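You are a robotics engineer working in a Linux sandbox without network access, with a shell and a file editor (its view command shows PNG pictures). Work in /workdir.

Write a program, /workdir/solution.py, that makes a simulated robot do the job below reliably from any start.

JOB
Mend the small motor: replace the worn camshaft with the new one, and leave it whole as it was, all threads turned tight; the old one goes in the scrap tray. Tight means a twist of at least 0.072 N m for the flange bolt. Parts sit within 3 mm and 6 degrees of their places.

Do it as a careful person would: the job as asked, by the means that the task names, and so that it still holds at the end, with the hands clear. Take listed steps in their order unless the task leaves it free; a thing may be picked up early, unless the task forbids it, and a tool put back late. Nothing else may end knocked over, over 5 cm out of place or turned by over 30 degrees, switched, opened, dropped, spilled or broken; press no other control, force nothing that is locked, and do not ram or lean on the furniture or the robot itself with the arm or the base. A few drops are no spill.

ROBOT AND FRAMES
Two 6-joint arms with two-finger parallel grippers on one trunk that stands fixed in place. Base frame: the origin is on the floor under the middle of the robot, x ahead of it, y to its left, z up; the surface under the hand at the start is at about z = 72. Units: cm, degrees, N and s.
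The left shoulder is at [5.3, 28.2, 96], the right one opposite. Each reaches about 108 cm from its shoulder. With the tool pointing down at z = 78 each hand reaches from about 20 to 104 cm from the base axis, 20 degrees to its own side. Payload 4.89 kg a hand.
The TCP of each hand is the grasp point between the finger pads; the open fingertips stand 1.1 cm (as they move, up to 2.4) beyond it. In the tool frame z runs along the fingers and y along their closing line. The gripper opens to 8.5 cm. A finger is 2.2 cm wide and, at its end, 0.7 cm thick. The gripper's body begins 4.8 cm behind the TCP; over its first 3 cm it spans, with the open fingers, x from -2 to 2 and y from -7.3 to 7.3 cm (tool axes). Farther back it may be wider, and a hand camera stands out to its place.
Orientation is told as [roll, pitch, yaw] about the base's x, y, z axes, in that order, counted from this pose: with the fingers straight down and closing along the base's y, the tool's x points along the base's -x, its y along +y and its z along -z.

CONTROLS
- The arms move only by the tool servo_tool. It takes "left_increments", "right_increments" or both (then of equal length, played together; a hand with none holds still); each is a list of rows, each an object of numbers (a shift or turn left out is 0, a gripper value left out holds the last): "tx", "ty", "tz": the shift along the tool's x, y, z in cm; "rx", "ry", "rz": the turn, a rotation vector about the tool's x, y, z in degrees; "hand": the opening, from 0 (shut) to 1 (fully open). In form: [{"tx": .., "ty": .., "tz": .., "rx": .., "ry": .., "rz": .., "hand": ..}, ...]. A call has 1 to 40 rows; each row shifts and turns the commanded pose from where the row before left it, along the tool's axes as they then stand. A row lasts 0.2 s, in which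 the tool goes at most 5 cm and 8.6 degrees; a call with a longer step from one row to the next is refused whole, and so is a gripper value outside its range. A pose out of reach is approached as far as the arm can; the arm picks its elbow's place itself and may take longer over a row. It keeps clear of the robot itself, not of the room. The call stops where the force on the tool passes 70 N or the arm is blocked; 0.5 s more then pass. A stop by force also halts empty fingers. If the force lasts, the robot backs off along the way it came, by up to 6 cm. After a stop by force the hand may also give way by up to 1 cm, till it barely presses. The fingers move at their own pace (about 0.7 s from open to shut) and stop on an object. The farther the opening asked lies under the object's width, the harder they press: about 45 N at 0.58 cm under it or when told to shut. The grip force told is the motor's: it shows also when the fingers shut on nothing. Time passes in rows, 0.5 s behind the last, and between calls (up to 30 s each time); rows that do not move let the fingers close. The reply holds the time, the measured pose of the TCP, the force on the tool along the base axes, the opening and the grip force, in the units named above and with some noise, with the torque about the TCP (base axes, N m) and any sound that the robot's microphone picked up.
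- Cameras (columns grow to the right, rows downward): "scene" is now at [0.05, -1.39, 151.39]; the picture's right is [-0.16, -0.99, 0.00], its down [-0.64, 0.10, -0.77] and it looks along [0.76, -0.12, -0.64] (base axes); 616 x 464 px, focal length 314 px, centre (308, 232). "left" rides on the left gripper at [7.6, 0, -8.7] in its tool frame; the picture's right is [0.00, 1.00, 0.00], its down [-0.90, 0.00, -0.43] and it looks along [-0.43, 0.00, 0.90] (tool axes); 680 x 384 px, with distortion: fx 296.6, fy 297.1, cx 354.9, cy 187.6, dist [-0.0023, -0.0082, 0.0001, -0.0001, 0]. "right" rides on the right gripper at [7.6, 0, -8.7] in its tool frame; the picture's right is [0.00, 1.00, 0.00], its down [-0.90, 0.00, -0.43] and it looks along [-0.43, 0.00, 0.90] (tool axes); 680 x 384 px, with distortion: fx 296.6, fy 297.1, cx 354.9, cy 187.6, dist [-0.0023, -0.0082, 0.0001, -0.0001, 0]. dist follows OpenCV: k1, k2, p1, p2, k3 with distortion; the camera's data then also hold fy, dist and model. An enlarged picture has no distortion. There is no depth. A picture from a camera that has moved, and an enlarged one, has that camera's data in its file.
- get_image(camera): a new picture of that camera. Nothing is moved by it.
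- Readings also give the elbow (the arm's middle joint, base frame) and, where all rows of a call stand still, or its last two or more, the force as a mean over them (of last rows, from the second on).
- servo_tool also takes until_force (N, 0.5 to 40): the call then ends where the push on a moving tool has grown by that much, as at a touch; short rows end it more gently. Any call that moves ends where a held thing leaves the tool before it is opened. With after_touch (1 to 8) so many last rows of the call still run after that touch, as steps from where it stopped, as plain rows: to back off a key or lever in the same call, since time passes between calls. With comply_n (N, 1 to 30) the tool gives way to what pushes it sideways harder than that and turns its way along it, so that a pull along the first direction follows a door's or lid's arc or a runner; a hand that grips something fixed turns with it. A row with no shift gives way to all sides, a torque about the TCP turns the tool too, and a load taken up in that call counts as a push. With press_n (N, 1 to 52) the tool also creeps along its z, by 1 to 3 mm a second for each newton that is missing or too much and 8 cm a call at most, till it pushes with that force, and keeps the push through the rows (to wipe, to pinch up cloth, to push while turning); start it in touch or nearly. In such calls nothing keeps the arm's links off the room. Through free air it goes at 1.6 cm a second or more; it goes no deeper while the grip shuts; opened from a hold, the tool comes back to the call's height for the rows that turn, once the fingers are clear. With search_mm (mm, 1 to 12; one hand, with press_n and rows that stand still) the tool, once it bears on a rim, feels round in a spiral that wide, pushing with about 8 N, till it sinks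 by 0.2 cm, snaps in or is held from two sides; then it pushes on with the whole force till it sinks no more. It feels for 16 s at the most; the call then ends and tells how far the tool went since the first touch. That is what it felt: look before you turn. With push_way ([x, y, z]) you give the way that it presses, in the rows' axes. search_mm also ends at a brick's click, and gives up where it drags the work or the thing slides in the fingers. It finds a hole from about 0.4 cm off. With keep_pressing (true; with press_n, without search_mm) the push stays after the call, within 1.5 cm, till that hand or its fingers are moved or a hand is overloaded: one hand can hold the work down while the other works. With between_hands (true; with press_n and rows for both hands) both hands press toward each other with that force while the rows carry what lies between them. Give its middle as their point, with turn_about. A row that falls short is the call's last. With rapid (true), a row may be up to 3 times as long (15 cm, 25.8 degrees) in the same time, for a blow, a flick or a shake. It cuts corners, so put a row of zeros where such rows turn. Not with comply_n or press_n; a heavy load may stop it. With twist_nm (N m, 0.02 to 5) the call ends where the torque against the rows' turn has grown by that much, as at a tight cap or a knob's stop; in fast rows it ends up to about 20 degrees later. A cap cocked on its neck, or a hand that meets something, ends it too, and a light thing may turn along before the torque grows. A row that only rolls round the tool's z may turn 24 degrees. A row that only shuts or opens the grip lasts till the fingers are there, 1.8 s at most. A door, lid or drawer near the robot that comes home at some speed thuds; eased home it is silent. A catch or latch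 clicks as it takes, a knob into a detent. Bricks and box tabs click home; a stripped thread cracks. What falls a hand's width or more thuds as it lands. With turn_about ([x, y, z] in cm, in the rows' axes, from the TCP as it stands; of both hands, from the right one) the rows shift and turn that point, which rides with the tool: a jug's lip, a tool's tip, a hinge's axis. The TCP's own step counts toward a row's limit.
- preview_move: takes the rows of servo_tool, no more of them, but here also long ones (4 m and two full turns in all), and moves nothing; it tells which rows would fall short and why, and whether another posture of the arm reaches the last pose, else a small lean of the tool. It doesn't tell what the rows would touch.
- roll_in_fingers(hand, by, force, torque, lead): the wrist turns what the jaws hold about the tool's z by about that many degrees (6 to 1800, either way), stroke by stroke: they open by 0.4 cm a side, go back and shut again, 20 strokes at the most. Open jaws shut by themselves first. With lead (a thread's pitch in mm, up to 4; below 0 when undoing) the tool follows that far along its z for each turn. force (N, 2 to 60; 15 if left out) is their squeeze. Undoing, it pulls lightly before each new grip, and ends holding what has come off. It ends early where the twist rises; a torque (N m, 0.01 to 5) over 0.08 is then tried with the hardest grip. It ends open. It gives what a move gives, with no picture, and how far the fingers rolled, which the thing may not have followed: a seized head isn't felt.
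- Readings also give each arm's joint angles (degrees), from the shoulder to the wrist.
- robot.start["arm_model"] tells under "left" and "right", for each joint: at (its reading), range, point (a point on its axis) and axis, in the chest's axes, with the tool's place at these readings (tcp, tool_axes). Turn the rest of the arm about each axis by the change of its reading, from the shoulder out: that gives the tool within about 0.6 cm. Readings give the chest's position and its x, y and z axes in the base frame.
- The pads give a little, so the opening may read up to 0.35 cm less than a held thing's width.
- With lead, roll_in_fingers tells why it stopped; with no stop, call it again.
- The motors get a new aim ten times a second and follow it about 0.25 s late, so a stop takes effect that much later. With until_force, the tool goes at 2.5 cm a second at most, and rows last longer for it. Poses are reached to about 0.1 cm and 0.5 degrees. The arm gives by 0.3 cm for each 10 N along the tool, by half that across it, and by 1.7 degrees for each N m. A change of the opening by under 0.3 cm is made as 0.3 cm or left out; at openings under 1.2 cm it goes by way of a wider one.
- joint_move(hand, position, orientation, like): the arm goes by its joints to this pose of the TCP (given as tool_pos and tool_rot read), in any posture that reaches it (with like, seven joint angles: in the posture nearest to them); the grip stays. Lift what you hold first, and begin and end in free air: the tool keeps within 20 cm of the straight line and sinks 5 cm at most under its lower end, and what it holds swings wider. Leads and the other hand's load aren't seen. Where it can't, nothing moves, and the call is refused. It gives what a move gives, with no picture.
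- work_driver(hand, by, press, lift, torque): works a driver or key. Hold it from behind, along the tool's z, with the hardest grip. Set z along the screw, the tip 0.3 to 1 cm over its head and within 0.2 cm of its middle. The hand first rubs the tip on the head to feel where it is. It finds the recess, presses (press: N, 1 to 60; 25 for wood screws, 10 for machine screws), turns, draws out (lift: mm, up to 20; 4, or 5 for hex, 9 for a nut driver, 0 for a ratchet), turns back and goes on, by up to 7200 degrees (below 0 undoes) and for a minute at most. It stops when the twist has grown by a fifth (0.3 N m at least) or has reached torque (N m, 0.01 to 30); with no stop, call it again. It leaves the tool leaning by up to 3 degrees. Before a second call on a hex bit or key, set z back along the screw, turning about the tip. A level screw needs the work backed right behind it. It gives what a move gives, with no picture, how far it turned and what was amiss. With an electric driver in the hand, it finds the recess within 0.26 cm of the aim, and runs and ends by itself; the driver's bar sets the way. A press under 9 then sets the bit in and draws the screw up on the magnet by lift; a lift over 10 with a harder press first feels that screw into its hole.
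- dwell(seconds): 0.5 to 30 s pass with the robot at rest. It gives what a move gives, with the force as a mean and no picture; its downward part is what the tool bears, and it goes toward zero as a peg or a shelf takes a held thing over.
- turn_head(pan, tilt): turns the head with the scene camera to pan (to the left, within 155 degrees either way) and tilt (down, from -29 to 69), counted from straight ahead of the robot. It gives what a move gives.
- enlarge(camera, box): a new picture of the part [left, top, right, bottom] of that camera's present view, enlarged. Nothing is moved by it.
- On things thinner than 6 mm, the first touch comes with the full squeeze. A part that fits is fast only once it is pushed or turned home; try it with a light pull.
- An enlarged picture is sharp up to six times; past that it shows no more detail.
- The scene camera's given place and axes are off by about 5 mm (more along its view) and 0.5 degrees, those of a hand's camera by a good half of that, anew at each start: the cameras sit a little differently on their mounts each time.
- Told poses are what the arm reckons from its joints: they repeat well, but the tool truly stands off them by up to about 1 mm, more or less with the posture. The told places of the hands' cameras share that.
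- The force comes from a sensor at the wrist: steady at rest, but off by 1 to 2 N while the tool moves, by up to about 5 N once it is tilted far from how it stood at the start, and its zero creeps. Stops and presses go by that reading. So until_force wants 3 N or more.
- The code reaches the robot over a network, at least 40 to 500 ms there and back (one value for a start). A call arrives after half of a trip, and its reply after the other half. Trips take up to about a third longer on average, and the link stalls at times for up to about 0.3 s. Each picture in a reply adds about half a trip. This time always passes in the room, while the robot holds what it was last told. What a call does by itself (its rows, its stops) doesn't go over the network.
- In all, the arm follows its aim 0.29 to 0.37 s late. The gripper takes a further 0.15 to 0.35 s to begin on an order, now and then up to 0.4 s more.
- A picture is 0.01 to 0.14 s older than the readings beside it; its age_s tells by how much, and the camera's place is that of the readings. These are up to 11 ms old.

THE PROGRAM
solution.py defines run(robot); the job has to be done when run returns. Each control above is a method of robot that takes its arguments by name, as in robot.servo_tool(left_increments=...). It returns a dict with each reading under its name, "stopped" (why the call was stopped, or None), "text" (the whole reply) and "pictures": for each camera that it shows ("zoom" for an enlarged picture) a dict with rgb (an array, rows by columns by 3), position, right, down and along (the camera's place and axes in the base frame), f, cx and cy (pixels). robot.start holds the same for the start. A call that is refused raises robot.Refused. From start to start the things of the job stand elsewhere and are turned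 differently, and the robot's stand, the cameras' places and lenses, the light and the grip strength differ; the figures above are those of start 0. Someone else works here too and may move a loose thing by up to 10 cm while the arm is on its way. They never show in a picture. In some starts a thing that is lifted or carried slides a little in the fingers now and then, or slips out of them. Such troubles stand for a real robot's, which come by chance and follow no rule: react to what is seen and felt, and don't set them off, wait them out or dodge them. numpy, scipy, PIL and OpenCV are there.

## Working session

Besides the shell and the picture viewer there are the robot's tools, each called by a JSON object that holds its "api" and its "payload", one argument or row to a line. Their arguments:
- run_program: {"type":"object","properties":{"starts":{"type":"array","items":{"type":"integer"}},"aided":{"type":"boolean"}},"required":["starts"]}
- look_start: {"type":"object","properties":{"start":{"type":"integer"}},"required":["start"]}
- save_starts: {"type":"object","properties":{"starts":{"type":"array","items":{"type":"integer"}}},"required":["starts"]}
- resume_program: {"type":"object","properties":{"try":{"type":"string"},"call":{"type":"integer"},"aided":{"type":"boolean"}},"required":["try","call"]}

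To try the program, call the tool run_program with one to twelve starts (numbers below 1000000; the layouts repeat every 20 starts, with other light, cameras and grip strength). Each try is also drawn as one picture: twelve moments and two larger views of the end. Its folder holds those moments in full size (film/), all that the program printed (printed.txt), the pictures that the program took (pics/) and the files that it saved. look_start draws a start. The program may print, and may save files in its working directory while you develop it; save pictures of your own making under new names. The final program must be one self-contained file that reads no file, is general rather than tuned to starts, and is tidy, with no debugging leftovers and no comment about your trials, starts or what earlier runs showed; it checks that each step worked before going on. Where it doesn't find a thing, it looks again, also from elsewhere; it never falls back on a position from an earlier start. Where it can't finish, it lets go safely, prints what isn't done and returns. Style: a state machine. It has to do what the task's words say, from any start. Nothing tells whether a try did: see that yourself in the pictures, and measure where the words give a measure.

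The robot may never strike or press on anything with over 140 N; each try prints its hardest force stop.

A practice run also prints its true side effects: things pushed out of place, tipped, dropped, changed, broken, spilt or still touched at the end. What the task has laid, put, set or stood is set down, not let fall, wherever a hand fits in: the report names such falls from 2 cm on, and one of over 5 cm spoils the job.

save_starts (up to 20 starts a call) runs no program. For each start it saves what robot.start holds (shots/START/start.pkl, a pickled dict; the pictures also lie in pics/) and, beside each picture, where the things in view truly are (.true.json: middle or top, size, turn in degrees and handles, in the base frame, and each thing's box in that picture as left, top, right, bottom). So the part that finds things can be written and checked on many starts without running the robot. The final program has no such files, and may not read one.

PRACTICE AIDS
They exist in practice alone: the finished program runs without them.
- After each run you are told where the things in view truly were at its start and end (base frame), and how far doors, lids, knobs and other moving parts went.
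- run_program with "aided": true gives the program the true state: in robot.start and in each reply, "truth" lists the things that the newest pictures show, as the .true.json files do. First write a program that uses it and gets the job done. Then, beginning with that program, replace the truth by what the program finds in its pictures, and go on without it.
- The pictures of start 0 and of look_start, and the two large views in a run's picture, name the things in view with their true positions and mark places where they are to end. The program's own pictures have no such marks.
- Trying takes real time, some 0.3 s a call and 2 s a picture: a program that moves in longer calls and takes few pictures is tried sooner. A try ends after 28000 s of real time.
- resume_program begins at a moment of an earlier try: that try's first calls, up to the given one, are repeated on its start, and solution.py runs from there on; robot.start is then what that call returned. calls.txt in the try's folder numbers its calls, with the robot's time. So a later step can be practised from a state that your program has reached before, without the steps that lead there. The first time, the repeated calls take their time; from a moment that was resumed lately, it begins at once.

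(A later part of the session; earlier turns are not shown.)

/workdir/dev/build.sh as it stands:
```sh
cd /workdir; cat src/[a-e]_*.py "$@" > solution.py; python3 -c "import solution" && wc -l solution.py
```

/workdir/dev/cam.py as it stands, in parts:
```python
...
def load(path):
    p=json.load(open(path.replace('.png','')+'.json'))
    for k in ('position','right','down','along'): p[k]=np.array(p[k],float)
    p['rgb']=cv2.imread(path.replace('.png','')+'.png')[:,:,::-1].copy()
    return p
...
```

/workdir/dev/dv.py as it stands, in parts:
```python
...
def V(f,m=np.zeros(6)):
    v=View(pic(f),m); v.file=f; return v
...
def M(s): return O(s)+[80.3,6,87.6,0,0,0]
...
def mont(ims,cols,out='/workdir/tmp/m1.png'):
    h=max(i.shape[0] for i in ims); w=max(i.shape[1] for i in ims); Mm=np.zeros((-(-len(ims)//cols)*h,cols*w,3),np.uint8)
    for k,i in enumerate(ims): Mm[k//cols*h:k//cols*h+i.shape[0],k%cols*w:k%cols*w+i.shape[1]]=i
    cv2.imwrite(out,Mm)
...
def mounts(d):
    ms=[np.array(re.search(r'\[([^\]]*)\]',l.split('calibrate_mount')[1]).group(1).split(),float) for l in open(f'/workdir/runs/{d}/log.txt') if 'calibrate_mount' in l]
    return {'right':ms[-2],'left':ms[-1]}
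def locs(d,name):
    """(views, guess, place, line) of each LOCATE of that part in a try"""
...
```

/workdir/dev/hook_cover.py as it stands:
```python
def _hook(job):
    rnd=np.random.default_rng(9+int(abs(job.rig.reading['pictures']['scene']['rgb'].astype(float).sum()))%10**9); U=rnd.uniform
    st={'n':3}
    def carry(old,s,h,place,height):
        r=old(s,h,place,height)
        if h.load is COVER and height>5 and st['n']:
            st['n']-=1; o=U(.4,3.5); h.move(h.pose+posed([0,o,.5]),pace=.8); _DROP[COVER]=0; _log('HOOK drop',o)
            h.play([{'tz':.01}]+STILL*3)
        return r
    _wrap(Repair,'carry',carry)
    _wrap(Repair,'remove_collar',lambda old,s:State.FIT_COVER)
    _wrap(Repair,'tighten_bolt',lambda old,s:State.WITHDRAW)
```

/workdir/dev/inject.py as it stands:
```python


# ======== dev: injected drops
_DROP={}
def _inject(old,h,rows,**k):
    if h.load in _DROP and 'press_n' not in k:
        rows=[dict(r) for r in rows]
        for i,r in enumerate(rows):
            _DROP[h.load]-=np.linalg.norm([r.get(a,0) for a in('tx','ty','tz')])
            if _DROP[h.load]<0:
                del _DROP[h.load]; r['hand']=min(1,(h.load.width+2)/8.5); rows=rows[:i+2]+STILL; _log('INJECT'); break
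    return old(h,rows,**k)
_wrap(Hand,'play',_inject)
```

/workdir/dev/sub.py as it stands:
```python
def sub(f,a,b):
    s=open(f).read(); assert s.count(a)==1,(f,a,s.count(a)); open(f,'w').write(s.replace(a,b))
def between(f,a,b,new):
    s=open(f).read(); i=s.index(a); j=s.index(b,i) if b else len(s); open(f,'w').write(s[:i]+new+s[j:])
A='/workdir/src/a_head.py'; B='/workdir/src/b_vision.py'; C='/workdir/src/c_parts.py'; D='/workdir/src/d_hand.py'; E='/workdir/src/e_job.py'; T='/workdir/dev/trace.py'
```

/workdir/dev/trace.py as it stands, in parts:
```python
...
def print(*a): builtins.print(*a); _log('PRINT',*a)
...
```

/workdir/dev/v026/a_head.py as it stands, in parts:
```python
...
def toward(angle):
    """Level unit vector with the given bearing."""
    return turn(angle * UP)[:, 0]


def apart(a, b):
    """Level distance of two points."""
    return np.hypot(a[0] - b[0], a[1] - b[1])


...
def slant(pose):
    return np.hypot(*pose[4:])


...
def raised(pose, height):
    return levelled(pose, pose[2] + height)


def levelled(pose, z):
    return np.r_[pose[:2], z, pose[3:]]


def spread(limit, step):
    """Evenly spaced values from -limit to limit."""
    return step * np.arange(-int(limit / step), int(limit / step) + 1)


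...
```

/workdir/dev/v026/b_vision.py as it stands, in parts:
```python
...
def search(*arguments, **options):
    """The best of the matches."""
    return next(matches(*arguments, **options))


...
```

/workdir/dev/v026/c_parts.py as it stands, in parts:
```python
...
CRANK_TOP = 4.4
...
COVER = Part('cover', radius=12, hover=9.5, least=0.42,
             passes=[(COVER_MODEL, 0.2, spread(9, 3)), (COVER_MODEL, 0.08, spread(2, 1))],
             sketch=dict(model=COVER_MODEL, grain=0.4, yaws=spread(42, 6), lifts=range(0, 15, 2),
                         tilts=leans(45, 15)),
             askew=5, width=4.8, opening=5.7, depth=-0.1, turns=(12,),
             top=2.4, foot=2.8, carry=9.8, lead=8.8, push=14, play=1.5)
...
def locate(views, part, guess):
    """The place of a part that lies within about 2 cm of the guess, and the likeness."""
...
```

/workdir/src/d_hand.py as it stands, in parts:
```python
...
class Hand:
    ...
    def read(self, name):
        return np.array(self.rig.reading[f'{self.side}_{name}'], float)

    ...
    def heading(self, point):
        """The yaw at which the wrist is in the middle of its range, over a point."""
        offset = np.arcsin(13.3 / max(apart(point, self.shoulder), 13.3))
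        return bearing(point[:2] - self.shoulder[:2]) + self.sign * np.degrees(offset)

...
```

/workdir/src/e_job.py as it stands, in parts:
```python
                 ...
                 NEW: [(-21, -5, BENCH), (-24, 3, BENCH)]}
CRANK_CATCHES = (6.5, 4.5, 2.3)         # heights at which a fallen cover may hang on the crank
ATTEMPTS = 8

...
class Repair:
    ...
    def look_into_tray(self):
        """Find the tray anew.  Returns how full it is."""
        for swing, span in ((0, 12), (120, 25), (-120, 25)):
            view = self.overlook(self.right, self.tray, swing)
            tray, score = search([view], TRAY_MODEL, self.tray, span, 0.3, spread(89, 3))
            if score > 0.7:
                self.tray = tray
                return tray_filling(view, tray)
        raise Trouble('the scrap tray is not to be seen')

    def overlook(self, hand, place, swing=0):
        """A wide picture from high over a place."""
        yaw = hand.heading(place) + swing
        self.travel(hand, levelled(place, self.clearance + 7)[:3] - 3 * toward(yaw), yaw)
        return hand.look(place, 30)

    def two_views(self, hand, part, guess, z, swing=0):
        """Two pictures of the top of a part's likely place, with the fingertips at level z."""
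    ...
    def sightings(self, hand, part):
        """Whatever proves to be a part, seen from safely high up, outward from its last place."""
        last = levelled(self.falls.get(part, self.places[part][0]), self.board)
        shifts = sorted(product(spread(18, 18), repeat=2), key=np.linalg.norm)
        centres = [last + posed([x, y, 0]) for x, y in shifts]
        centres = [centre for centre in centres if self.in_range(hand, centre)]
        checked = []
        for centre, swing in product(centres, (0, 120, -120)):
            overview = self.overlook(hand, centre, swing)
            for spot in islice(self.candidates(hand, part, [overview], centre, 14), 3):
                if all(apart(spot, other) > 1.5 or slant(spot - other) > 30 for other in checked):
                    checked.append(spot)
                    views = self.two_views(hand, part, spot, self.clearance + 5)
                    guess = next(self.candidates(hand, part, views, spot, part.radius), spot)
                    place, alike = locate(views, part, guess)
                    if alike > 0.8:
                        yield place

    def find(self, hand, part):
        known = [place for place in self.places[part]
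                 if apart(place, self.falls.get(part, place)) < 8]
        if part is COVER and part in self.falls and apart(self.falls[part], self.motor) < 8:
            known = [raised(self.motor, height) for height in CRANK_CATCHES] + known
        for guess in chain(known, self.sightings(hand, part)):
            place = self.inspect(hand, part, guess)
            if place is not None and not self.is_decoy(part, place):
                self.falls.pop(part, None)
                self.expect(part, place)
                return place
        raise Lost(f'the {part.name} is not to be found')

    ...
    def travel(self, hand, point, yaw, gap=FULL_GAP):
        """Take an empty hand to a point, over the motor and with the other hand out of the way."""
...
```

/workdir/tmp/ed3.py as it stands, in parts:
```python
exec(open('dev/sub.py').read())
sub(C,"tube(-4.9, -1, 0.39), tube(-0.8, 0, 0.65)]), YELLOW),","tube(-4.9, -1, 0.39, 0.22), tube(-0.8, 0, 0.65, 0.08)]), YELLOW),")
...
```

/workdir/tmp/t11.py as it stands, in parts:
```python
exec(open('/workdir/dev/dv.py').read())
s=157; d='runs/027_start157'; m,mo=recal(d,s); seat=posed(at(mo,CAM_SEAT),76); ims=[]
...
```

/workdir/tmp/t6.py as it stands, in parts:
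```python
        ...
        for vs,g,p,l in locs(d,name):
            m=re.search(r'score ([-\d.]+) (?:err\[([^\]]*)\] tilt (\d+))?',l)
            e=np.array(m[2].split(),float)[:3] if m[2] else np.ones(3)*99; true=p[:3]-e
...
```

{"api": "run_program", "payload": {
  "starts": [40,41,43,44,55,59],
  "aided": true
}}

```text
start 40: the program ran to its end; ended at 3879 s after 1052 calls; force stops 0; side effects: none; picture: runs/030_start40/film.png
truly, at the start (base frame, cm): new camshaft middle [75.5, -17.5, 78.7], turned 10.0 degrees; side cover middle [80.4, 5.0, 87.4], turned -90.0 degrees; flange bolt middle [72.8, 12.6, 86.1], turned -90.0 degrees; flange bolt middle [76.5, -4.1, 86.1], turned -90.0 degrees; flange bolt middle [88.0, 1.8, 86.1], turned -90.0 degrees; flange bolt middle [86.1, 14.1, 86.1], turned -90.0 degrees; scrap tray top [91.5, -23.2, 73.9], turned -90.0 degrees; wire brush middle [84.0, -40.0, 74.0], turned -6.0 degrees; small motor middle [81.5, 2.4, 82.7], turned -90.0 degrees; scrap tray middle [91.5, -23.2, 75.1], turned -90.0 degrees; scrubbing brush middle [93.7, -53.0, 76.2], turned 5.0 degrees
truly, at the end (base frame, cm): new camshaft middle [75.5, -17.5, 78.7], turned 10.0 degrees; thrust collar middle [79.1, 1.1, 85.0], turned -90.0 degrees; side cover middle [80.4, 4.9, 87.4], turned -90.0 degrees; flange bolt middle [72.8, 12.6, 86.9], turned -165.0 degrees; flange bolt middle [76.5, -4.1, 86.9], turned -135.0 degrees; flange bolt middle [88.0, 1.7, 86.9], turned -45.0 degrees; flange bolt middle [86.1, 14.0, 86.9], turned -165.0 degrees; worn camshaft middle [79.1, 1.1, 82.9], turned 76.0 degrees; scrap tray top [91.5, -23.2, 73.9], turned -90.0 degrees
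Trying to put the cover back: the cover slipped out of the fingers.
Trying to put the cover back: the cover slipped out of the fingers.
Trying to put the cover back: the cover slipped out of the fingers.
The motor is mended.

start 41: the program ran to its end; ended at 3934 s after 893 calls; force stops 0; side effects: none; picture: runs/030_start41/film.png
truly, at the start (base frame, cm): new camshaft middle [65.5, -12.5, 78.7], turned 10.0 degrees; side cover middle [70.4, 10.0, 87.4], turned -90.0 degrees; flange bolt middle [62.8, 17.6, 86.1], turned -90.0 degrees; flange bolt middle [66.5, 0.9, 86.1], turned -90.0 degrees; flange bolt middle [78.0, 6.8, 86.1], turned -90.0 degrees; flange bolt middle [76.1, 19.1, 86.1], turned -90.0 degrees; scrap tray top [81.5, -18.2, 73.9], turned -90.0 degrees; small motor middle [71.5, 7.4, 82.7], turned -90.0 degrees
truly, at the end (base frame, cm): new camshaft middle [65.5, -12.5, 78.7], turned 10.0 degrees; side cover middle [69.9, 13.8, 92.4], turned -92.0 degrees; flange bolt middle [66.0, 5.9, 96.6], turned 169.0 degrees; flange bolt middle [77.5, 10.8, 93.8], turned -73.0 degrees; flange bolt middle [75.9, 20.6, 86.5], turned -113.0 degrees; worn camshaft middle [69.1, 6.2, 82.9], turned 76.0 degrees; scrap tray top [81.5, -18.2, 73.9], turned -90.0 degrees; rubber mallet middle [58.0, -66.0, 74.9], turned -2.0 degrees
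Trying to put the cover back: the cover slipped out of the fingers.
Trying to put the cover back: the cover is not to be found.
Not done: put the cover back; tighten the bolts.

start 43: the program ran to its end; ended at 3449 s after 860 calls; force stops 0; side effects: none; picture: runs/030_start43/film.png
truly, at the start (base frame, cm): new camshaft middle [70.5, -17.5, 78.7], turned 10.0 degrees; side cover middle [75.4, 5.0, 87.4], turned -90.0 degrees; flange bolt middle [67.8, 12.6, 86.1], turned -90.0 degrees; flange bolt middle [71.5, -4.1, 86.1], turned -90.0 degrees; flange bolt middle [83.0, 1.8, 86.1], turned -90.0 degrees; flange bolt middle [81.1, 14.1, 86.1], turned -90.0 degrees; scrap tray top [86.5, -23.2, 73.9], turned -90.0 degrees; scrap tray middle [86.5, -23.2, 75.1], turned -90.0 degrees; wire brush middle [79.0, -40.0, 74.0], turned -6.0 degrees; small motor middle [76.5, 2.4, 82.7], turned -90.0 degrees; engine board middle [81.5, 3.0, 74.4], turned -90.0 degrees
truly, at the end (base frame, cm): new camshaft middle [70.5, -17.5, 78.7], turned 10.0 degrees; thrust collar middle [74.1, 1.2, 85.0], turned -90.0 degrees; side cover middle [62.9, 35.4, 74.0], turned 123.0 degrees; flange bolt middle [60.0, 21.9, 72.7], turned 55.0 degrees; flange bolt middle [54.7, 40.9, 74.5], turned 140.0 degrees; flange bolt middle [67.4, 42.3, 74.5], turned -102.0 degrees; flange bolt middle [72.6, 31.1, 76.0], turned -163.0 degrees; worn camshaft middle [74.1, 1.2, 82.9], turned 76.0 degrees; scrap tray top [86.5, -23.2, 73.9], turned -90.0 degrees
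Trying to put the cover back: the cover slipped out of the fingers.
Trying to put the cover back: the cover is not to be found.
Not done: put the cover back; tighten the bolts.

start 44: the program ran to its end; ended at 1837 s after 712 calls; force stops 0; side effects: none; picture: runs/030_start44/film.png
truly, at the start (base frame, cm): new camshaft middle [70.5, -17.5, 78.7], turned 10.0 degrees; side cover middle [75.4, 5.0, 87.4], turned -90.0 degrees; flange bolt middle [67.8, 12.6, 86.1], turned -90.0 degrees; flange bolt middle [71.5, -4.1, 86.1], turned -90.0 degrees; flange bolt middle [83.0, 1.8, 86.1], turned -90.0 degrees; flange bolt middle [81.1, 14.1, 86.1], turned -90.0 degrees; scrap tray top [86.5, -23.2, 73.9], turned -90.0 degrees; small motor middle [76.5, 2.4, 82.7], turned -90.0 degrees
truly, at the end (base frame, cm): new camshaft middle [70.5, -17.5, 78.7], turned 10.0 degrees; side cover middle [75.4, 5.0, 87.4], turned -90.0 degrees; flange bolt middle [67.8, 12.7, 86.9], turned -75.0 degrees; flange bolt middle [71.5, -4.1, 86.9], turned -44.0 degrees; flange bolt middle [83.0, 1.8, 86.9], turned 115.0 degrees; flange bolt middle [81.1, 14.1, 86.9], turned -42.0 degrees; scrap tray top [86.5, -23.2, 73.9], turned -90.0 degrees
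Trying to put the cover back: the cover slipped out of the fingers.
Trying to put the cover back: the cover slipped out of the fingers.
Trying to put the cover back: the cover slipped out of the fingers.
Trying to put the cover back: the cover slipped out of the fingers.
The motor is mended.

start 55: the program ran to its end; ended at 1762 s after 623 calls; force stops 0; side effects: none; picture: runs/030_start55/film.png
truly, at the start (base frame, cm): new camshaft middle [70.5, -22.5, 78.7], turned 10.0 degrees; side cover middle [75.4, 0.0, 87.4], turned -90.0 degrees; flange bolt middle [67.8, 7.7, 86.1], turned -90.0 degrees; flange bolt middle [71.5, -9.1, 86.1], turned -90.0 degrees; flange bolt middle [83.0, -3.2, 86.1], turned -90.0 degrees; flange bolt middle [81.1, 9.1, 86.1], turned -90.0 degrees; scrap tray top [86.5, -28.2, 73.9], turned -90.0 degrees; small motor middle [76.5, -2.6, 82.7], turned -90.0 degrees; wire brush middle [79.0, -45.0, 74.0], turned -6.0 degrees; scrap tray middle [86.5, -28.2, 75.1], turned -90.0 degrees
truly, at the end (base frame, cm): new camshaft middle [70.5, -22.5, 78.7], turned 10.0 degrees; thrust collar middle [74.1, -3.8, 85.0], turned -90.0 degrees; side cover middle [75.4, 0.0, 87.4], turned -90.0 degrees; flange bolt middle [67.8, 7.7, 86.9], turned -105.0 degrees; flange bolt middle [71.5, -9.1, 86.9], turned 165.0 degrees; flange bolt middle [83.0, -3.2, 86.9], turned -45.0 degrees; flange bolt middle [81.1, 9.1, 86.9], turned 128.0 degrees; worn camshaft middle [74.1, -3.8, 82.9], turned 76.0 degrees; scrap tray top [86.5, -28.2, 73.9], turned -90.0 degrees
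Trying to put the cover back: the cover slipped out of the fingers.
Trying to put the cover back: the cover slipped out of the fingers.
Trying to put the cover back: the cover slipped out of the fingers.
The motor is mended.

start 59: the program ran to its end; ended at 1468 s after 588 calls; force stops 0; side effects: none; picture: runs/030_start59/film.png
truly, at the start (base frame, cm): new camshaft middle [65.5, -22.5, 78.7], turned 10.0 degrees; side cover middle [70.4, 0.0, 87.4], turned -90.0 degrees; flange bolt middle [62.8, 7.6, 86.1], turned -90.0 degrees; flange bolt middle [66.5, -9.1, 86.1], turned -90.0 degrees; flange bolt middle [76.1, 9.1, 86.1], turned -90.0 degrees; scrap tray top [81.5, -28.2, 73.9], turned -90.0 degrees; small motor middle [71.5, -2.6, 82.7], turned -90.0 degrees; scrap tray middle [81.5, -28.2, 75.1], turned -90.0 degrees; wire brush middle [74.0, -45.0, 74.0], turned -6.0 degrees
truly, at the end (base frame, cm): new camshaft middle [65.5, -22.5, 78.7], turned 10.0 degrees; side cover middle [70.4, 0.0, 87.4], turned -90.0 degrees; flange bolt middle [62.8, 7.6, 86.9], turned 75.0 degrees; flange bolt middle [66.5, -9.1, 86.9], turned -165.0 degrees; flange bolt middle [78.0, -3.2, 86.9], turned 105.0 degrees; flange bolt middle [76.0, 9.1, 86.9], turned -165.0 degrees; scrap tray top [81.5, -28.2, 73.9], turned -90.0 degrees
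Trying to put the cover back: the cover slipped out of the fingers.
Trying to put the cover back: the cover slipped out of the fingers.
Trying to put the cover back: the cover slipped out of the fingers.
The motor is mended.
```

```bash
cd /workdir; for s in 40 41 43 44 55 59; do echo "--- $s"; grep -E "HOOK|PRINT|GRIP" runs/030_start$s/log.txt | sed 's/ d \[[^]]*\]//; s/PRINT Trying to//' | cut -c1-110 | tail -n +3| head -14; done; echo; for s in 40 41; do sed -n '/INJECT/,$p' runs/030_start$s/log.txt | grep -E "LOCATE cover" | sed 's/ d \[[^]]*\]//' | cut -c1-130 | head -14; echo; done
```

```text
--- 40
[584] HOOK drop 1.047231435283221
[586]  put the cover back: the cover slipped out of the fingers.
[2586] GRIP [73.4 8.6 87.5 75.4 -7.6 -37.3] pitch -0 room 1.5 stretch 50.5
[2635] GRIP [81.2 27.9 76.4 10.9 0 0] pitch -0 room 6.0 stretch 65.8
[2665] HOOK drop 2.790706813987314
[2666]  put the cover back: the cover slipped out of the fingers.
[2967] GRIP [82.5 12.4 87.8 39.5 -37.8 6.8] pitch -0 room 1.7 stretch 70.9
[3015] GRIP [81.1 27.9 76.4 11.3 0 0] pitch -0 room 6.0 stretch 65.6
[3045] HOOK drop 2.0746532864799603
[3046]  put the cover back: the cover slipped out of the fingers.
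[3766] GRIP [79.9 9.8 91.9 12.4 -38.1 -4.1] pitch -0 room 1.9 stretch 64.6
[3814] GRIP [81.2 27.9 76.4 11.1 0 0] pitch -0 room 5.9 stretch 65.7
[3879] PRINT The motor is mended.
--- 41
[587] HOOK drop 3.0253092090173874
[589]  put the cover back: the cover slipped out of the fingers.
[3904]  put the cover back: the cover is not to be found.
[3934] PRINT Not done: put the cover back; tighten the bolts.
--- 43
[581] HOOK drop 3.4095336376997976
[583]  put the cover back: the cover slipped out of the fingers.
[3418]  put the cover back: the cover is not to be found.
[3448] PRINT Not done: put the cover back; tighten the bolts.
--- 44
[634] HOOK drop 1.0299718282829073
[636]  put the cover back: the cover slipped out of the fingers.
[807] GRIP [69.1 10.4 87.7 59 -10.3 -36.4] pitch 0 room 0.9 stretch 45.6
[861] GRIP [78 28.8 76.4 11.8 0 0] pitch -0 room 6.5 stretch 62.4
[892] HOOK drop 1.5509352974755184
[895]  put the cover back: the cover slipped out of the fingers.
[1112] GRIP [72.6 12.6 87.6 20.7 -35.5 -13.1] pitch -0 room 1.2 stretch 52.5
[1164] GRIP [78 28.9 76.4 12 0 0] pitch -0 room 6.6 stretch 62.3
[1196] HOOK drop 0.7167584347964249
[1198]  put the cover back: the cover slipped out of the fingers.
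[1495] GRIP [76 10.2 91.5 28.8 -36.7 -6.2] pitch -0 room 1.5 stretch 59.9
[1516]  put the cover back: the cover slipped out of the fingers.
[1717] GRIP [77.7 12.4 88 38.7 -37.5 7] pitch -0 room 1.7 stretch 66.4
[1770] GRIP [78.1 29 76.4 11.9 0 0] pitch -0 room 6.6 stretch 62.4
--- 55
[675] HOOK drop 2.1751684269213514
[677]  put the cover back: the cover slipped out of the fingers.
[1077] GRIP [74.9 4.8 92.1 12.1 -37.9 -4.1] pitch -0 room 1.8 stretch 61.2
[1132] GRIP [77.4 23.9 76.5 12 0 0] pitch -0 room 6.6 stretch 62.8
[1167] HOOK drop 1.4406234663487214
[1169]  put the cover back: the cover slipped out of the fingers.
[1358] GRIP [69.1 5.3 87.8 58.9 -13.4 -34.5] pitch 0 room 0.9 stretch 48.2
[1413] GRIP [77.5 23.9 76.5 12.2 0 0] pitch -0 room 6.6 stretch 62.9
[1448] HOOK drop 2.9510910966896553
[1450]  put the cover back: the cover slipped out of the fingers.
[1634] GRIP [77.4 7.5 88 39.6 -37.7 7.1] pitch -0 room 1.7 stretch 67.0
[1691] GRIP [77.5 23.8 76.5 11.9 0 0] pitch -0 room 6.6 stretch 63.0
[1762] PRINT The motor is mended.
--- 59
[633] HOOK drop 3.21091801576161
[635]  put the cover back: the cover slipped out of the fingers.
[814] GRIP [68.8 8.9 88.5 22.1 -36.2 -4.4] pitch -0 room 3.0 stretch 53.5
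[868] GRIP [71.7 23.4 76.4 11.2 0 0] pitch -0 room 6.3 stretch 57.3
[901] HOOK drop 1.3147388756495242
[903]  put the cover back: the cover slipped out of the fingers.
[1079] GRIP [65.2 0.9 89.8 62.8 2.6 -33.7] pitch -0 room 1.4 stretch 52.3
[1132] GRIP [71.6 23.4 76.4 10.9 0 0] pitch -0 room 6.3 stretch 57.3
[1165] HOOK drop 1.074259825226836
[1168]  put the cover back: the cover slipped out of the fingers.
[1347] GRIP [67.1 4.2 90.7 44.5 -21.7 -14.4] pitch -0 room 1.0 stretch 52.8
[1400] GRIP [71.6 23.5 76.4 10.7 0 0] pitch -0 room 6.4 stretch 57.3
[1468] PRINT The motor is mended.

[599] LOCATE cover [79.58 7.55 93.44 0.96 -10.09 -11.64] score 0.46 err[-0.18 -0.76 0.34 -0.04] tilt 45 1.9s
[610] LOCATE cover [78.97 7.05 95.24 4.76 0 0] score 0.35 err[-0.82 -1.25 1.94 3.76] tilt 45 2.7s
[624] LOCATE cover [79.4 7.39 93.43 3.9 -12.88 -9.58] score 0.48 err[-0.37 -0.92 0.38 2.9] tilt 45 2.1s
[635] LOCATE cover [78.66 5.3 92.6 -11.05 -11.36 -9.7] score 0.40 err[-1.11 -3.02 -0.48 -12.05] tilt 45 2.2s
[648] LOCATE cover [80.37 7.32 89.53 6.33 8.56 -14.12] score 0.50 err[0.65 -0.94 -3.88 5.33] tilt 45 1.9s
[660] LOCATE cover [78.71 5.75 89.86 -9.07 0 0] score 0.41 err[-1.07 -2.55 -3.44 -10.07] tilt 45 2.8s
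[674] LOCATE cover [78.59 6.68 88.33 -11.5 -9.32 1.46] score 0.29 err[-0.23 -0.34 -5.01 -66.5] tilt 41 2.1s
[685] LOCATE cover [80.38 7.58 88.15 -2.24 -9.78 -13.51] score 0.39 err[1.7 0.62 -4.85 -60.24] tilt 41 2.1s
[716] LOCATE cover [79.81 8.26 82.66 -0.94 -1.77 54.49] score 0.39 err[0.85 1.22 -11.24 -53.94] tilt 47 2.0s
[748] LOCATE cover [83.65 7.96 82.59 48.84 -0.61 55.6] score 0.38 err[9.7 -0.78 -6.17 -10.16] tilt 38 2.1s
[786] LOCATE cover [81.59 7.77 88.09 -2.59 -29.19 40.75] score 0.60 err[7.93 -1.15 -0.31 -61.59] tilt 38 2.3s
[844] LOCATE cover [84.35 4.59 85.18 -39.23 9.17 36.6] score 0.60 err[10.64 -4.06 -3.48 -98.23] tilt 38 2.1s
[883] LOCATE cover [86.77 4.87 81.95 -28.41 -9.79 -45.97] score 0.51 err[13.22 -3.83 -5.37 -87.41] tilt 38 2.1s
[926] LOCATE cover [84.78 5.24 84.27 -6.81 -12.1 57.32] score 0.61 err[10.85 -3.6 -4.42 -65.81] tilt 38 2.7s

[602] LOCATE cover [69.64 11.55 94.4 2.2 10.91 -10.27] score 0.45 err[-0.14 -3.3 1.63 4.2] tilt 38 1.9s
[613] LOCATE cover [68.66 11.32 94.42 4.7 -10.95 -10.25] score 0.40 err[-1.16 -3.6 2.03 6.7] tilt 38 2.0s
[627] LOCATE cover [69.56 12.84 90.77 -4.05 -12.49 4.96] score 0.40 err[-0.28 -2.08 -1.61 -2.05] tilt 38 1.9s
[638] LOCATE cover [70.29 10.23 92.17 8.09 -11.87 -8.9] score 0.39 err[0.47 -4.69 -0.21 10.09] tilt 38 2.0s
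[652] LOCATE cover [69.56 12.59 90.72 -6.2 -8.11 1.9] score 0.39 err[-0.28 -2.33 -1.74 -4.2] tilt 38 2.0s
[663] LOCATE cover [71.36 10.24 88.34 7.85 -0.35 -12.04] score 0.40 err[1.57 -4.66 -4.24 9.85] tilt 38 1.9s
[676] LOCATE cover [68.36 9.54 87.05 2.2 9.03 -7.95] score 0.33 err[-1.44 -5.22 -5.69 4.2] tilt 38 1.8s
[688] LOCATE cover [70.2 10.78 86.73 1.16 11.82 -2.6] score 0.41 err[0.38 -3.96 -6.07 3.16] tilt 38 1.9s
[717] LOCATE cover [68.77 13.6 88.57 -4.33 -26.42 19.51] score 0.54 err[-1.06 -1.19 -3.59 -2.33] tilt 38 2.5s
[757] LOCATE cover [69.73 8.45 83.05 -11.77 55.48 -12.13] score 0.45 err[0.02 -5.76 -10.27 -9.77] tilt 38 2.2s
[794] LOCATE cover [90.45 33.53 79.66 -9.32 -3.7 -42.93] score 0.34 err[20.72 18.72 -12.78 -7.32] tilt 38 2.0s
[846] LOCATE cover [67.89 -0.82 75.39 -11.64 -40.94 23.03] score 0.35 err[-1.89 -15.52 -16.53 -9.64] tilt 38 2.9s
[883] LOCATE cover [69.26 14.65 91.37 -4.36 -31.33 19.99] score 0.69 err[-0.55 -0.12 -0.7 -2.36] tilt 38 3.3s
[918] LOCATE cover [65.4 15.43 75.65 11.31 1.87 45.83] score 0.45 err[-4.61 0.64 -16.96 13.31] tilt 38 2.1s
```

View /workdir/runs/030_start41/film.png

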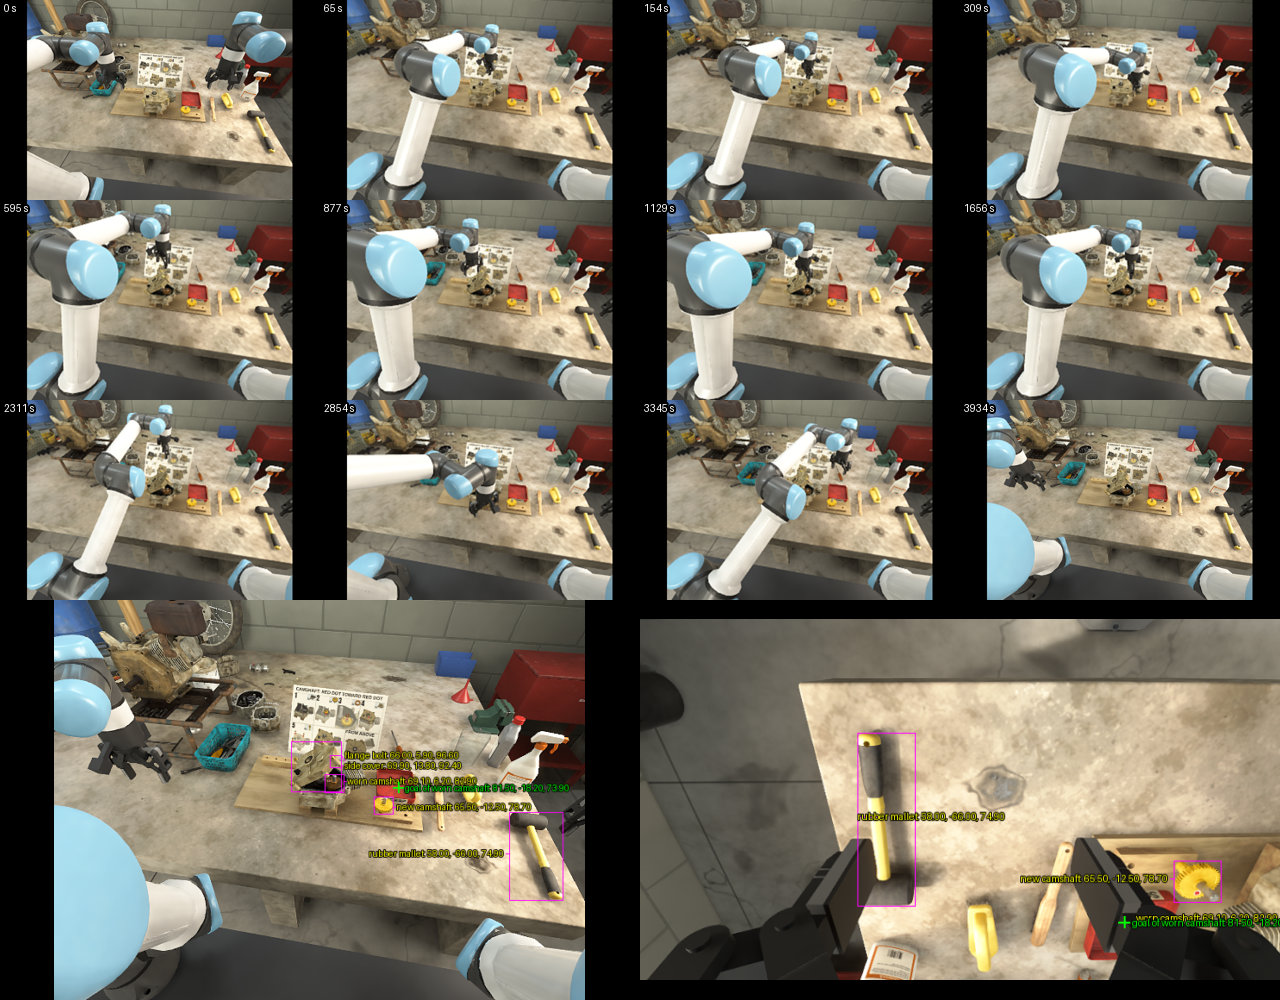

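```bash
cd /workdir && cat > tmp/a.py <<'EOF'
exec(open('/workdir/dev/dv.py').read())
cv2.setNumThreads(1)
cases=[]
for d in ['030_start%d'%s for s in (40,41,43,44,55,59)]+['029_start40','029_start44']:
    s=int(d.split('start')[1]); last=-99
    for vs,g,p,l in locs(d,'cover'):
        t=float(l[1:l.index(']')])
        if abs(g[2]-94.1)<.2 and slant(g)<.1 and apart(g,M(s))<.3 and t-last>60:
            last=t; e=np.array(re.search(r'err\[([^\]]*)\]',l).group(1).split(),float); cases.append((d,t,[v.file for v in vs],mounts(d)['left'],p[:4]-e,l.split('tilt ')[1].split()[0],s))
pickle.dump(cases,open('tmp/covers.pkl','wb'))
for c in cases: print(c[0],c[1],c[4],c[5])
mont([cv2.resize(cv2.imread(c[2][k]),(226,128),interpolation=cv2.INTER_AREA) for c in cases for k in (0,1)],6)
EOF
python3 tmp/a.py
```

```text
030_start40 599.0 [79.76  8.31 93.1   1.  ] 45
030_start40 2679.0 [82.32 12.35 88.25 34.  ] 38
030_start40 3059.0 [80.21  9.55 92.94  2.  ] 39
030_start41 602.0 [69.78 14.85 92.77 -2.  ] 38
030_start43 595.0 [  63.54   34.6    73.95 -147.  ] 174
030_start44 649.0 [74.64  8.51 93.09  1.  ] 45
030_start44 908.0 [75.28  9.56 92.9   4.  ] 40
030_start44 1212.0 [74.73  8.11 93.22  2.  ] 45
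030_start44 1530.0 [77.55 12.29 88.3  33.  ] 38
030_start55 692.0 [74.89  4.87 92.71 -2.  ] 38
030_start55 1184.0 [74.45  3.9  93.14  1.  ] 45
030_start55 1466.0 [77.31  7.44 88.27 35.  ] 38
030_start59 650.0 [68.7   8.98 88.9  11.  ] 37
030_start59 917.0 [69.68  3.82 93.01  1.  ] 45
030_start59 1182.0 [69.39  3.4  93.    6.  ] 45
029_start40 595.0 [80.26  5.96 87.73  0.  ] 0
029_start44 637.0 [75.23  5.95 88.14  0.  ] 2
```

View /workdir/tmp/m1.png

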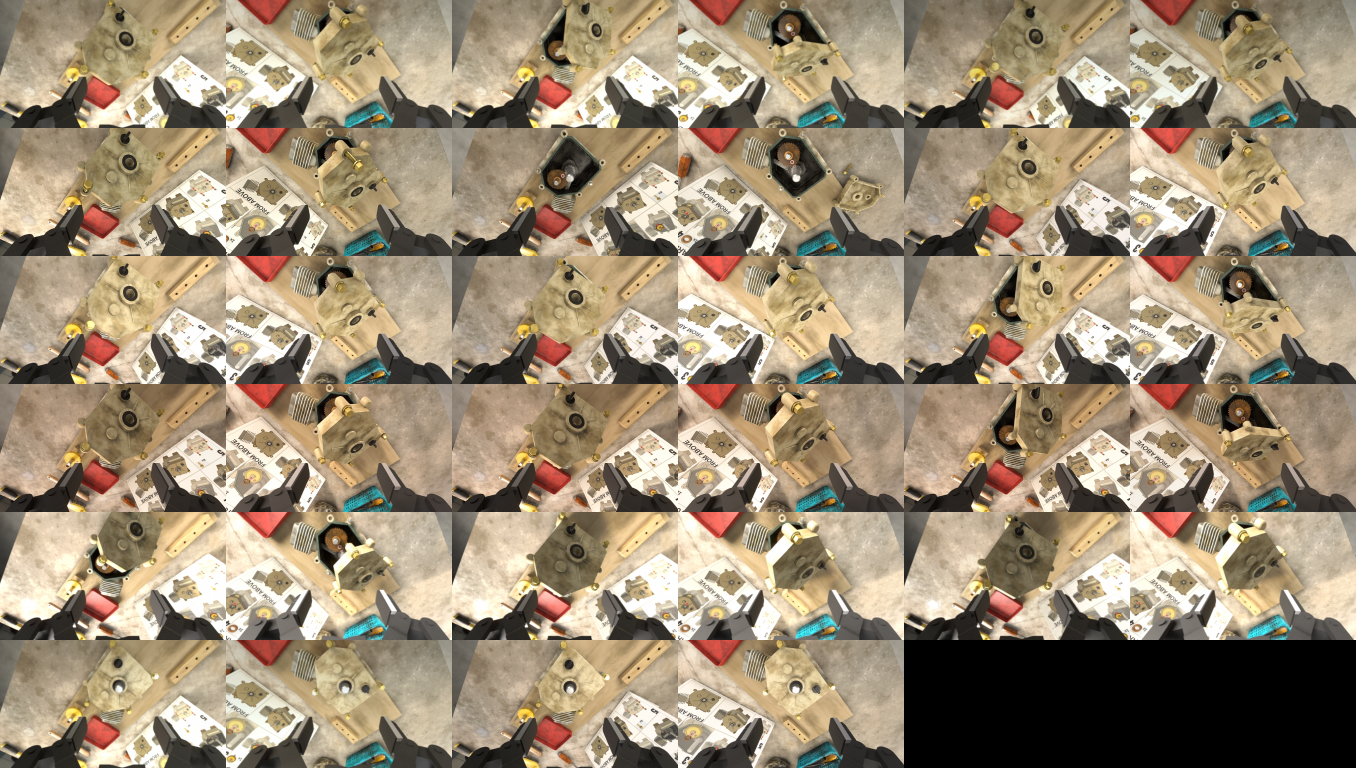

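```bash
cd /workdir && cat > tmp/ed.py <<'EOF'
exec(open('dev/sub.py').read())
sub(E,'''CRANK_CATCHES = (6.5, 4.5, 2.3)         # heights at which a fallen cover may hang on the crank
''','')
sub(E,'''        if part is COVER and part in self.falls and apart(self.falls[part], self.motor) < 8:
            known = [raised(self.motor, height) for height in CRANK_CATCHES] + known
''','''        if part is COVER and part in self.falls:    # it may stand up high, leaning on the motor
            known = []
''')
sub(E,'''    def overlook(self, hand, place, swing=0):
        """A wide picture from high over a place."""
        yaw = hand.heading(place) + swing
        self.travel(hand, levelled(place, self.clearance + 7)[:3] - 3 * toward(yaw), yaw)
''','''    def overlook(self, hand, place, z, swing):
        """A wide picture of a place, with the fingertips at level z."""
        yaw = hand.heading(place) + swing
        self.travel(hand, levelled(place, z)[:3] - 3 * toward(yaw), yaw)
''')
sub(E,'''self.overlook(self.right, self.tray, swing)''','''self.overlook(self.right, self.tray, self.clearance + 7, swing)''')
sub(E,'''        checked = []
''','''        z, checked = self.clearance + max(5, part.radius - 1), []
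''')
sub(E,'''self.overlook(hand, centre, swing)''','''self.overlook(hand, centre, z + 2, swing)''')
sub(E,'''self.two_views(hand, part, spot, self.clearance + 5)''','''self.two_views(hand, part, spot, z)''')
sub(C,'''lifts=range(0, 15, 2),''','''lifts=range(0, 19, 2),''')
EOF
python3 tmp/ed.py
cat > tmp/b.py <<'EOF'
exec(open('/workdir/dev/dv.py').read())
cv2.setNumThreads(1)
sk=dict(COVER.sketch); sk.update(eval(sys.argv[1]))
for d,t,fs,m,tr,tilt,s in pickle.load(open('tmp/covers.pkl','rb')):
    if tilt=='174': continue
    vs=[V(f,m) for f in fs]; g=levelled(M(s),75.55); t0=time.process_time()
    p,sc=search(vs,guess=g,span=12,**sk); q,a=locate(vs,COVER,p)
    print(d[-2:],int(t),tilt,'coarse',(p[:4]-tr).round(1),'%.2f'%sc,'fine',(q[:4]-tr).round(1),'%.0f %.2f'%(slant(q),a),'%.0fs'%(time.process_time()-t0),flush=True)
EOF
export OMP_NUM_THREADS=1; python3 tmp/b.py "{}" > tmp/o1.txt & OMP_NUM_THREADS=1 python3 tmp/b.py "dict(grain=.5,yaws=spread(64,8))" > tmp/o2.txt; wait; cat tmp/o1.txt; echo; cat tmp/o2.txt
```

```text
40 599 45 coarse [-0.3  0.1 -1.5  5. ] 0.39 fine [-0.  -0.2 -0.6  3. ] 45 1.27 31s
40 2679 38 coarse [-0.   0.8 -0.7  8. ] 0.38 fine [ 0.2  0.2 -0.6 -5.5] 33 0.94 31s
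40 3059 39 coarse [-0.3  0.  -1.4 10. ] 0.43 fine [ 0.1 -0.  -0.9  2.2] 39 1.33 31s
41 602 38 coarse [ 0.1  0.1 -1.2  2. ] 0.42 fine [ 0.  -0.1 -0.9  2.2] 38 1.43 31s
44 649 45 coarse [ 0.3  0.3 -1.5 17. ] 0.39 fine [ 0.1 -0.1 -0.6  3.3] 45 1.33 30s
44 908 40 coarse [ 0.   0.  -1.3  2. ] 0.41 fine [ 0.1 -0.  -0.8  2. ] 40 1.40 30s
44 1212 45 coarse [-0.2 -0.1 -1.7  4. ] 0.38 fine [ 0.1 -0.2 -0.7  3. ] 45 1.34 31s
44 1530 38 coarse [ -4.7  -7.1  -8.8 -33. ] 0.40 fine [ -5.   -6.9  -6.8 -33. ] 55 0.79 31s
55 692 38 coarse [ 0.   0.1 -1.2  2. ] 0.49 fine [ 0.  -0.1 -0.7  2.1] 38 1.57 30s
55 1184 45 coarse [  5.6  -2.5 -11.6  23. ] 0.40 fine [  5.5  -2.4 -11.5  27.9] 44 0.50 30s
55 1466 38 coarse [0.4 1.2 1.3 1. ] 0.41 fine [ 0.4  0.9  1.  -2.8] 14 0.66 30s
59 650 37 coarse [ 0.   0.4 -1.4 -5. ] 0.44 fine [ 0.1 -0.1 -0.6 -0.8] 37 1.35 31s
59 917 45 coarse [ 0.2 -0.  -1.5  5. ] 0.42 fine [-0.  -0.2 -0.7  3.4] 45 1.65 30s
59 1182 45 coarse [ 0.1  0.  -1.5  6. ] 0.45 fine [ 0.1 -0.1 -0.6  3.6] 45 1.62 29s
40 595 0 coarse [ 0.   0.  -0.2  0. ] 0.51 fine [-0.  -0.  -0.2 -0.1] 0 1.49 31s
44 637 2 coarse [ 0.1  0.1 -0.6  0. ] 0.53 fine [ 0.1  0.1 -0.1 -0. ] 0 1.51 31s

40 599 45 coarse [ 0.   0.2 -1.5 15. ] 0.39 fine [-0.  -0.2 -0.6  3. ] 45 1.26 27s
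40 2679 38 coarse [-6.  -7.4 -2.7 22. ] 0.39 fine [-5.8 -7.  -3.1 13.5] 41 0.56 28s
40 3059 39 coarse [ 0.1 -0.1 -1.4  6. ] 0.42 fine [ 0.1 -0.  -0.9  2.2] 39 1.33 28s
41 602 38 coarse [ 0.   0.1 -1.2 10. ] 0.40 fine [ 0.  -0.1 -0.9  2.2] 38 1.42 28s
44 649 45 coarse [ 0.2 -0.  -1.5  7. ] 0.42 fine [ 0.1 -0.1 -0.6  3.3] 45 1.34 28s
44 908 40 coarse [ 0.   0.4 -1.3 12. ] 0.43 fine [ 0.1 -0.  -0.8  2. ] 40 1.40 27s
44 1212 45 coarse [ 0.1 -0.1 -1.7  6. ] 0.43 fine [ 0.1 -0.2 -0.7  3. ] 45 1.34 27s
44 1530 38 coarse [ 0.2  0.7 -0.8  7. ] 0.41 fine [ 0.1  0.1 -0.4 -6.2] 38 1.41 28s
55 692 38 coarse [ 0.4  0.1 -1.2  2. ] 0.49 fine [ 0.  -0.1 -0.7  2.1] 38 1.57 28s
55 1184 45 coarse [-0.2  0.1 -1.6  7. ] 0.40 fine [ 0.1 -0.2 -0.7  3.5] 45 1.52 27s
55 1466 38 coarse [0.5 1.1 1.3 5. ] 0.44 fine [ 0.4  0.9  1.  -3. ] 15 0.68 27s
59 650 37 coarse [ 0.1  0.5 -1.4 -3. ] 0.48 fine [ 0.1 -0.1 -0.6 -0.8] 37 1.36 27s
59 917 45 coarse [ 0.1  0.2 -1.5  7. ] 0.44 fine [-0.  -0.2 -0.7  3.4] 45 1.65 28s
59 1182 45 coarse [-0.1  0.1 -1.5 10. ] 0.46 fine [ 0.1 -0.1 -0.6  3.6] 45 1.62 27s
40 595 0 coarse [-0.5  0.  -0.2  0. ] 0.50 fine [-0.  -0.  -0.2 -0.1] 0 1.49 27s
44 637 2 coarse [-0.4  0.1 -0.6  0. ] 0.52 fine [ 0.1  0.1 -0.1 -0. ] 0 1.50 28s
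```

```bash
cd /workdir && cat > tmp/ed.py <<'EOF'
exec(open('dev/sub.py').read())
between(E,'''        known = [place for place in self.places[part]''','''        for guess in chain''','''        known, fall = self.places[part], self.falls.get(part)
        if fall is not None:    # a cover that may lean high on the crank is not looked at closely
            perched = part is COVER and fall[2] > self.motor[2] + CRANK_TOP
            known = [place for place in known if apart(place, fall) < 8 and not perched]
''')
sub(C,'''grain=0.4, yaws=spread(42, 6)''','''grain=0.5, yaws=spread(64, 8)''')
sub('dev/hook_cover.py','o=U(.4,3.5)','o=[0.01,U(3,14),U(.4,3)][st["n"]]')
sub('dev/hook_cover.py','rng(9+','rng(10+')
EOF
python3 tmp/ed.py; sh dev/build.sh dev/trace.py dev/inject.py dev/hook_cover.py; awk 'length>100' src/*.py
```

```text
1476 solution.py
```

{"api": "run_program", "payload": {
  "starts": [40,41,43,55],
  "aided": true
}}

```text
start 40: the program ran to its end; ended at 3463 s after 887 calls; force stops 0; side effects: none; picture: runs/031_start40/film.png
truly, at the start (base frame, cm): new camshaft middle [75.5, -17.5, 78.7], turned 10.0 degrees; side cover middle [80.4, 5.0, 87.4], turned -90.0 degrees; flange bolt middle [72.8, 12.6, 86.1], turned -90.0 degrees; flange bolt middle [76.5, -4.1, 86.1], turned -90.0 degrees; flange bolt middle [88.0, 1.8, 86.1], turned -90.0 degrees; flange bolt middle [86.1, 14.1, 86.1], turned -90.0 degrees; scrap tray top [91.5, -23.2, 73.9], turned -90.0 degrees; wire brush middle [84.0, -40.0, 74.0], turned -6.0 degrees; small motor middle [81.5, 2.4, 82.7], turned -90.0 degrees; scrap tray middle [91.5, -23.2, 75.1], turned -90.0 degrees; scrubbing brush middle [93.7, -53.0, 76.2], turned 5.0 degrees
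truly, at the end (base frame, cm): new camshaft middle [75.5, -17.5, 78.7], turned 10.0 degrees; side cover middle [80.3, 35.2, 75.3], turned 111.0 degrees; flange bolt middle [75.9, 25.4, 76.0], turned -51.0 degrees; flange bolt middle [73.5, 42.2, 74.5], turned 94.0 degrees; flange bolt middle [86.2, 40.8, 74.5], turned 59.0 degrees; flange bolt middle [88.2, 25.3, 74.2], turned 178.0 degrees; worn camshaft middle [79.1, 1.2, 82.9], turned 76.0 degrees; scrap tray top [91.5, -23.2, 73.9], turned -90.0 degrees
Trying to put the cover back: the cover slipped out of the fingers.
Trying to put the cover back: the cover slipped out of the fingers.
Trying to put the cover back: the cover is not to be found.
Not done: put the cover back; tighten the bolts.

start 41: the program ran to its end; ended at 1031 s after 432 calls; force stops 0; side effects: none; picture: runs/031_start41/film.png
truly, at the start (base frame, cm): new camshaft middle [65.5, -12.5, 78.7], turned 10.0 degrees; side cover middle [70.4, 10.0, 87.4], turned -90.0 degrees; flange bolt middle [62.8, 17.6, 86.1], turned -90.0 degrees; flange bolt middle [66.5, 0.9, 86.1], turned -90.0 degrees; flange bolt middle [78.0, 6.8, 86.1], turned -90.0 degrees; flange bolt middle [76.1, 19.1, 86.1], turned -90.0 degrees; scrap tray top [81.5, -18.2, 73.9], turned -90.0 degrees; small motor middle [71.5, 7.4, 82.7], turned -90.0 degrees
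truly, at the end (base frame, cm): new camshaft middle [65.5, -12.5, 78.7], turned 10.0 degrees; side cover middle [70.3, 10.0, 87.4], turned -90.0 degrees; flange bolt middle [62.7, 17.7, 86.9], turned -134.0 degrees; flange bolt middle [66.5, 0.9, 86.9], turned -165.0 degrees; flange bolt middle [56.8, 46.8, 72.7], turned -62.0 degrees; flange bolt middle [76.0, 19.1, 86.9], turned 135.0 degrees; scrap tray top [81.5, -18.2, 73.9], turned -90.0 degrees; rubber mallet middle [58.0, -66.0, 74.9], turned -2.0 degrees
Trying to put the cover back: the cover slipped out of the fingers.
Trying to put the cover back: the cover slipped out of the fingers.
Trying to put the cover back: the cover slipped out of the fingers.
The motor is mended.

start 43: the program ran to its end; ended at 3769 s after 880 calls; force stops 0; side effects: none; picture: runs/031_start43/film.png
truly, at the start (base frame, cm): new camshaft middle [70.5, -17.5, 78.7], turned 10.0 degrees; side cover middle [75.4, 5.0, 87.4], turned -90.0 degrees; flange bolt middle [67.8, 12.6, 86.1], turned -90.0 degrees; flange bolt middle [71.5, -4.1, 86.1], turned -90.0 degrees; flange bolt middle [83.0, 1.8, 86.1], turned -90.0 degrees; flange bolt middle [81.1, 14.1, 86.1], turned -90.0 degrees; scrap tray top [86.5, -23.2, 73.9], turned -90.0 degrees; scrap tray middle [86.5, -23.2, 75.1], turned -90.0 degrees; wire brush middle [79.0, -40.0, 74.0], turned -6.0 degrees; small motor middle [76.5, 2.4, 82.7], turned -90.0 degrees; engine board middle [81.5, 3.0, 74.4], turned -90.0 degrees
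truly, at the end (base frame, cm): new camshaft middle [70.5, -17.5, 78.7], turned 10.0 degrees; thrust collar middle [74.1, 1.2, 85.0], turned -90.0 degrees; side cover middle [67.6, 33.9, 75.3], turned 124.0 degrees; flange bolt middle [58.8, 19.2, 72.7], turned 85.0 degrees; flange bolt middle [70.8, 51.9, 72.7], turned -118.0 degrees; flange bolt middle [74.8, 26.5, 74.2], turned 95.0 degrees; worn camshaft middle [74.1, 1.2, 82.9], turned 76.0 degrees; scrap tray top [86.5, -23.2, 73.9], turned -90.0 degrees
Trying to put the cover back: the cover slipped out of the fingers.
Trying to put the cover back: the cover slipped out of the fingers.
Trying to put the cover back: the cover is not to be found.
Not done: put the cover back; tighten the bolts.

start 55: the program ran to its end; ended at 3886 s after 834 calls; force stops 0; side effects: none; picture: runs/031_start55/film.png
truly, at the start (base frame, cm): new camshaft middle [70.5, -22.5, 78.7], turned 10.0 degrees; side cover middle [75.4, 0.0, 87.4], turned -90.0 degrees; flange bolt middle [67.8, 7.7, 86.1], turned -90.0 degrees; flange bolt middle [71.5, -9.1, 86.1], turned -90.0 degrees; flange bolt middle [83.0, -3.2, 86.1], turned -90.0 degrees; flange bolt middle [81.1, 9.1, 86.1], turned -90.0 degrees; scrap tray top [86.5, -28.2, 73.9], turned -90.0 degrees; small motor middle [76.5, -2.6, 82.7], turned -90.0 degrees; wire brush middle [79.0, -45.0, 74.0], turned -6.0 degrees; scrap tray middle [86.5, -28.2, 75.1], turned -90.0 degrees
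truly, at the end (base frame, cm): new camshaft middle [70.5, -22.5, 78.7], turned 10.0 degrees; side cover middle [68.5, 28.2, 75.4], turned 124.0 degrees; flange bolt middle [66.4, 17.6, 76.0], turned 40.0 degrees; flange bolt middle [60.2, 33.7, 74.5], turned -130.0 degrees; flange bolt middle [70.0, 58.1, 72.7], turned 15.0 degrees; flange bolt middle [78.3, 23.1, 75.9], turned -164.0 degrees; worn camshaft middle [74.1, -3.8, 82.9], turned 76.0 degrees; scrap tray top [86.5, -28.2, 73.9], turned -90.0 degrees
Trying to put the cover back: the cover slipped out of the fingers.
Trying to put the cover back: the cover slipped out of the fingers.
Trying to put the cover back: the cover is not to be found.
Not done: put the cover back; tighten the bolts.
```

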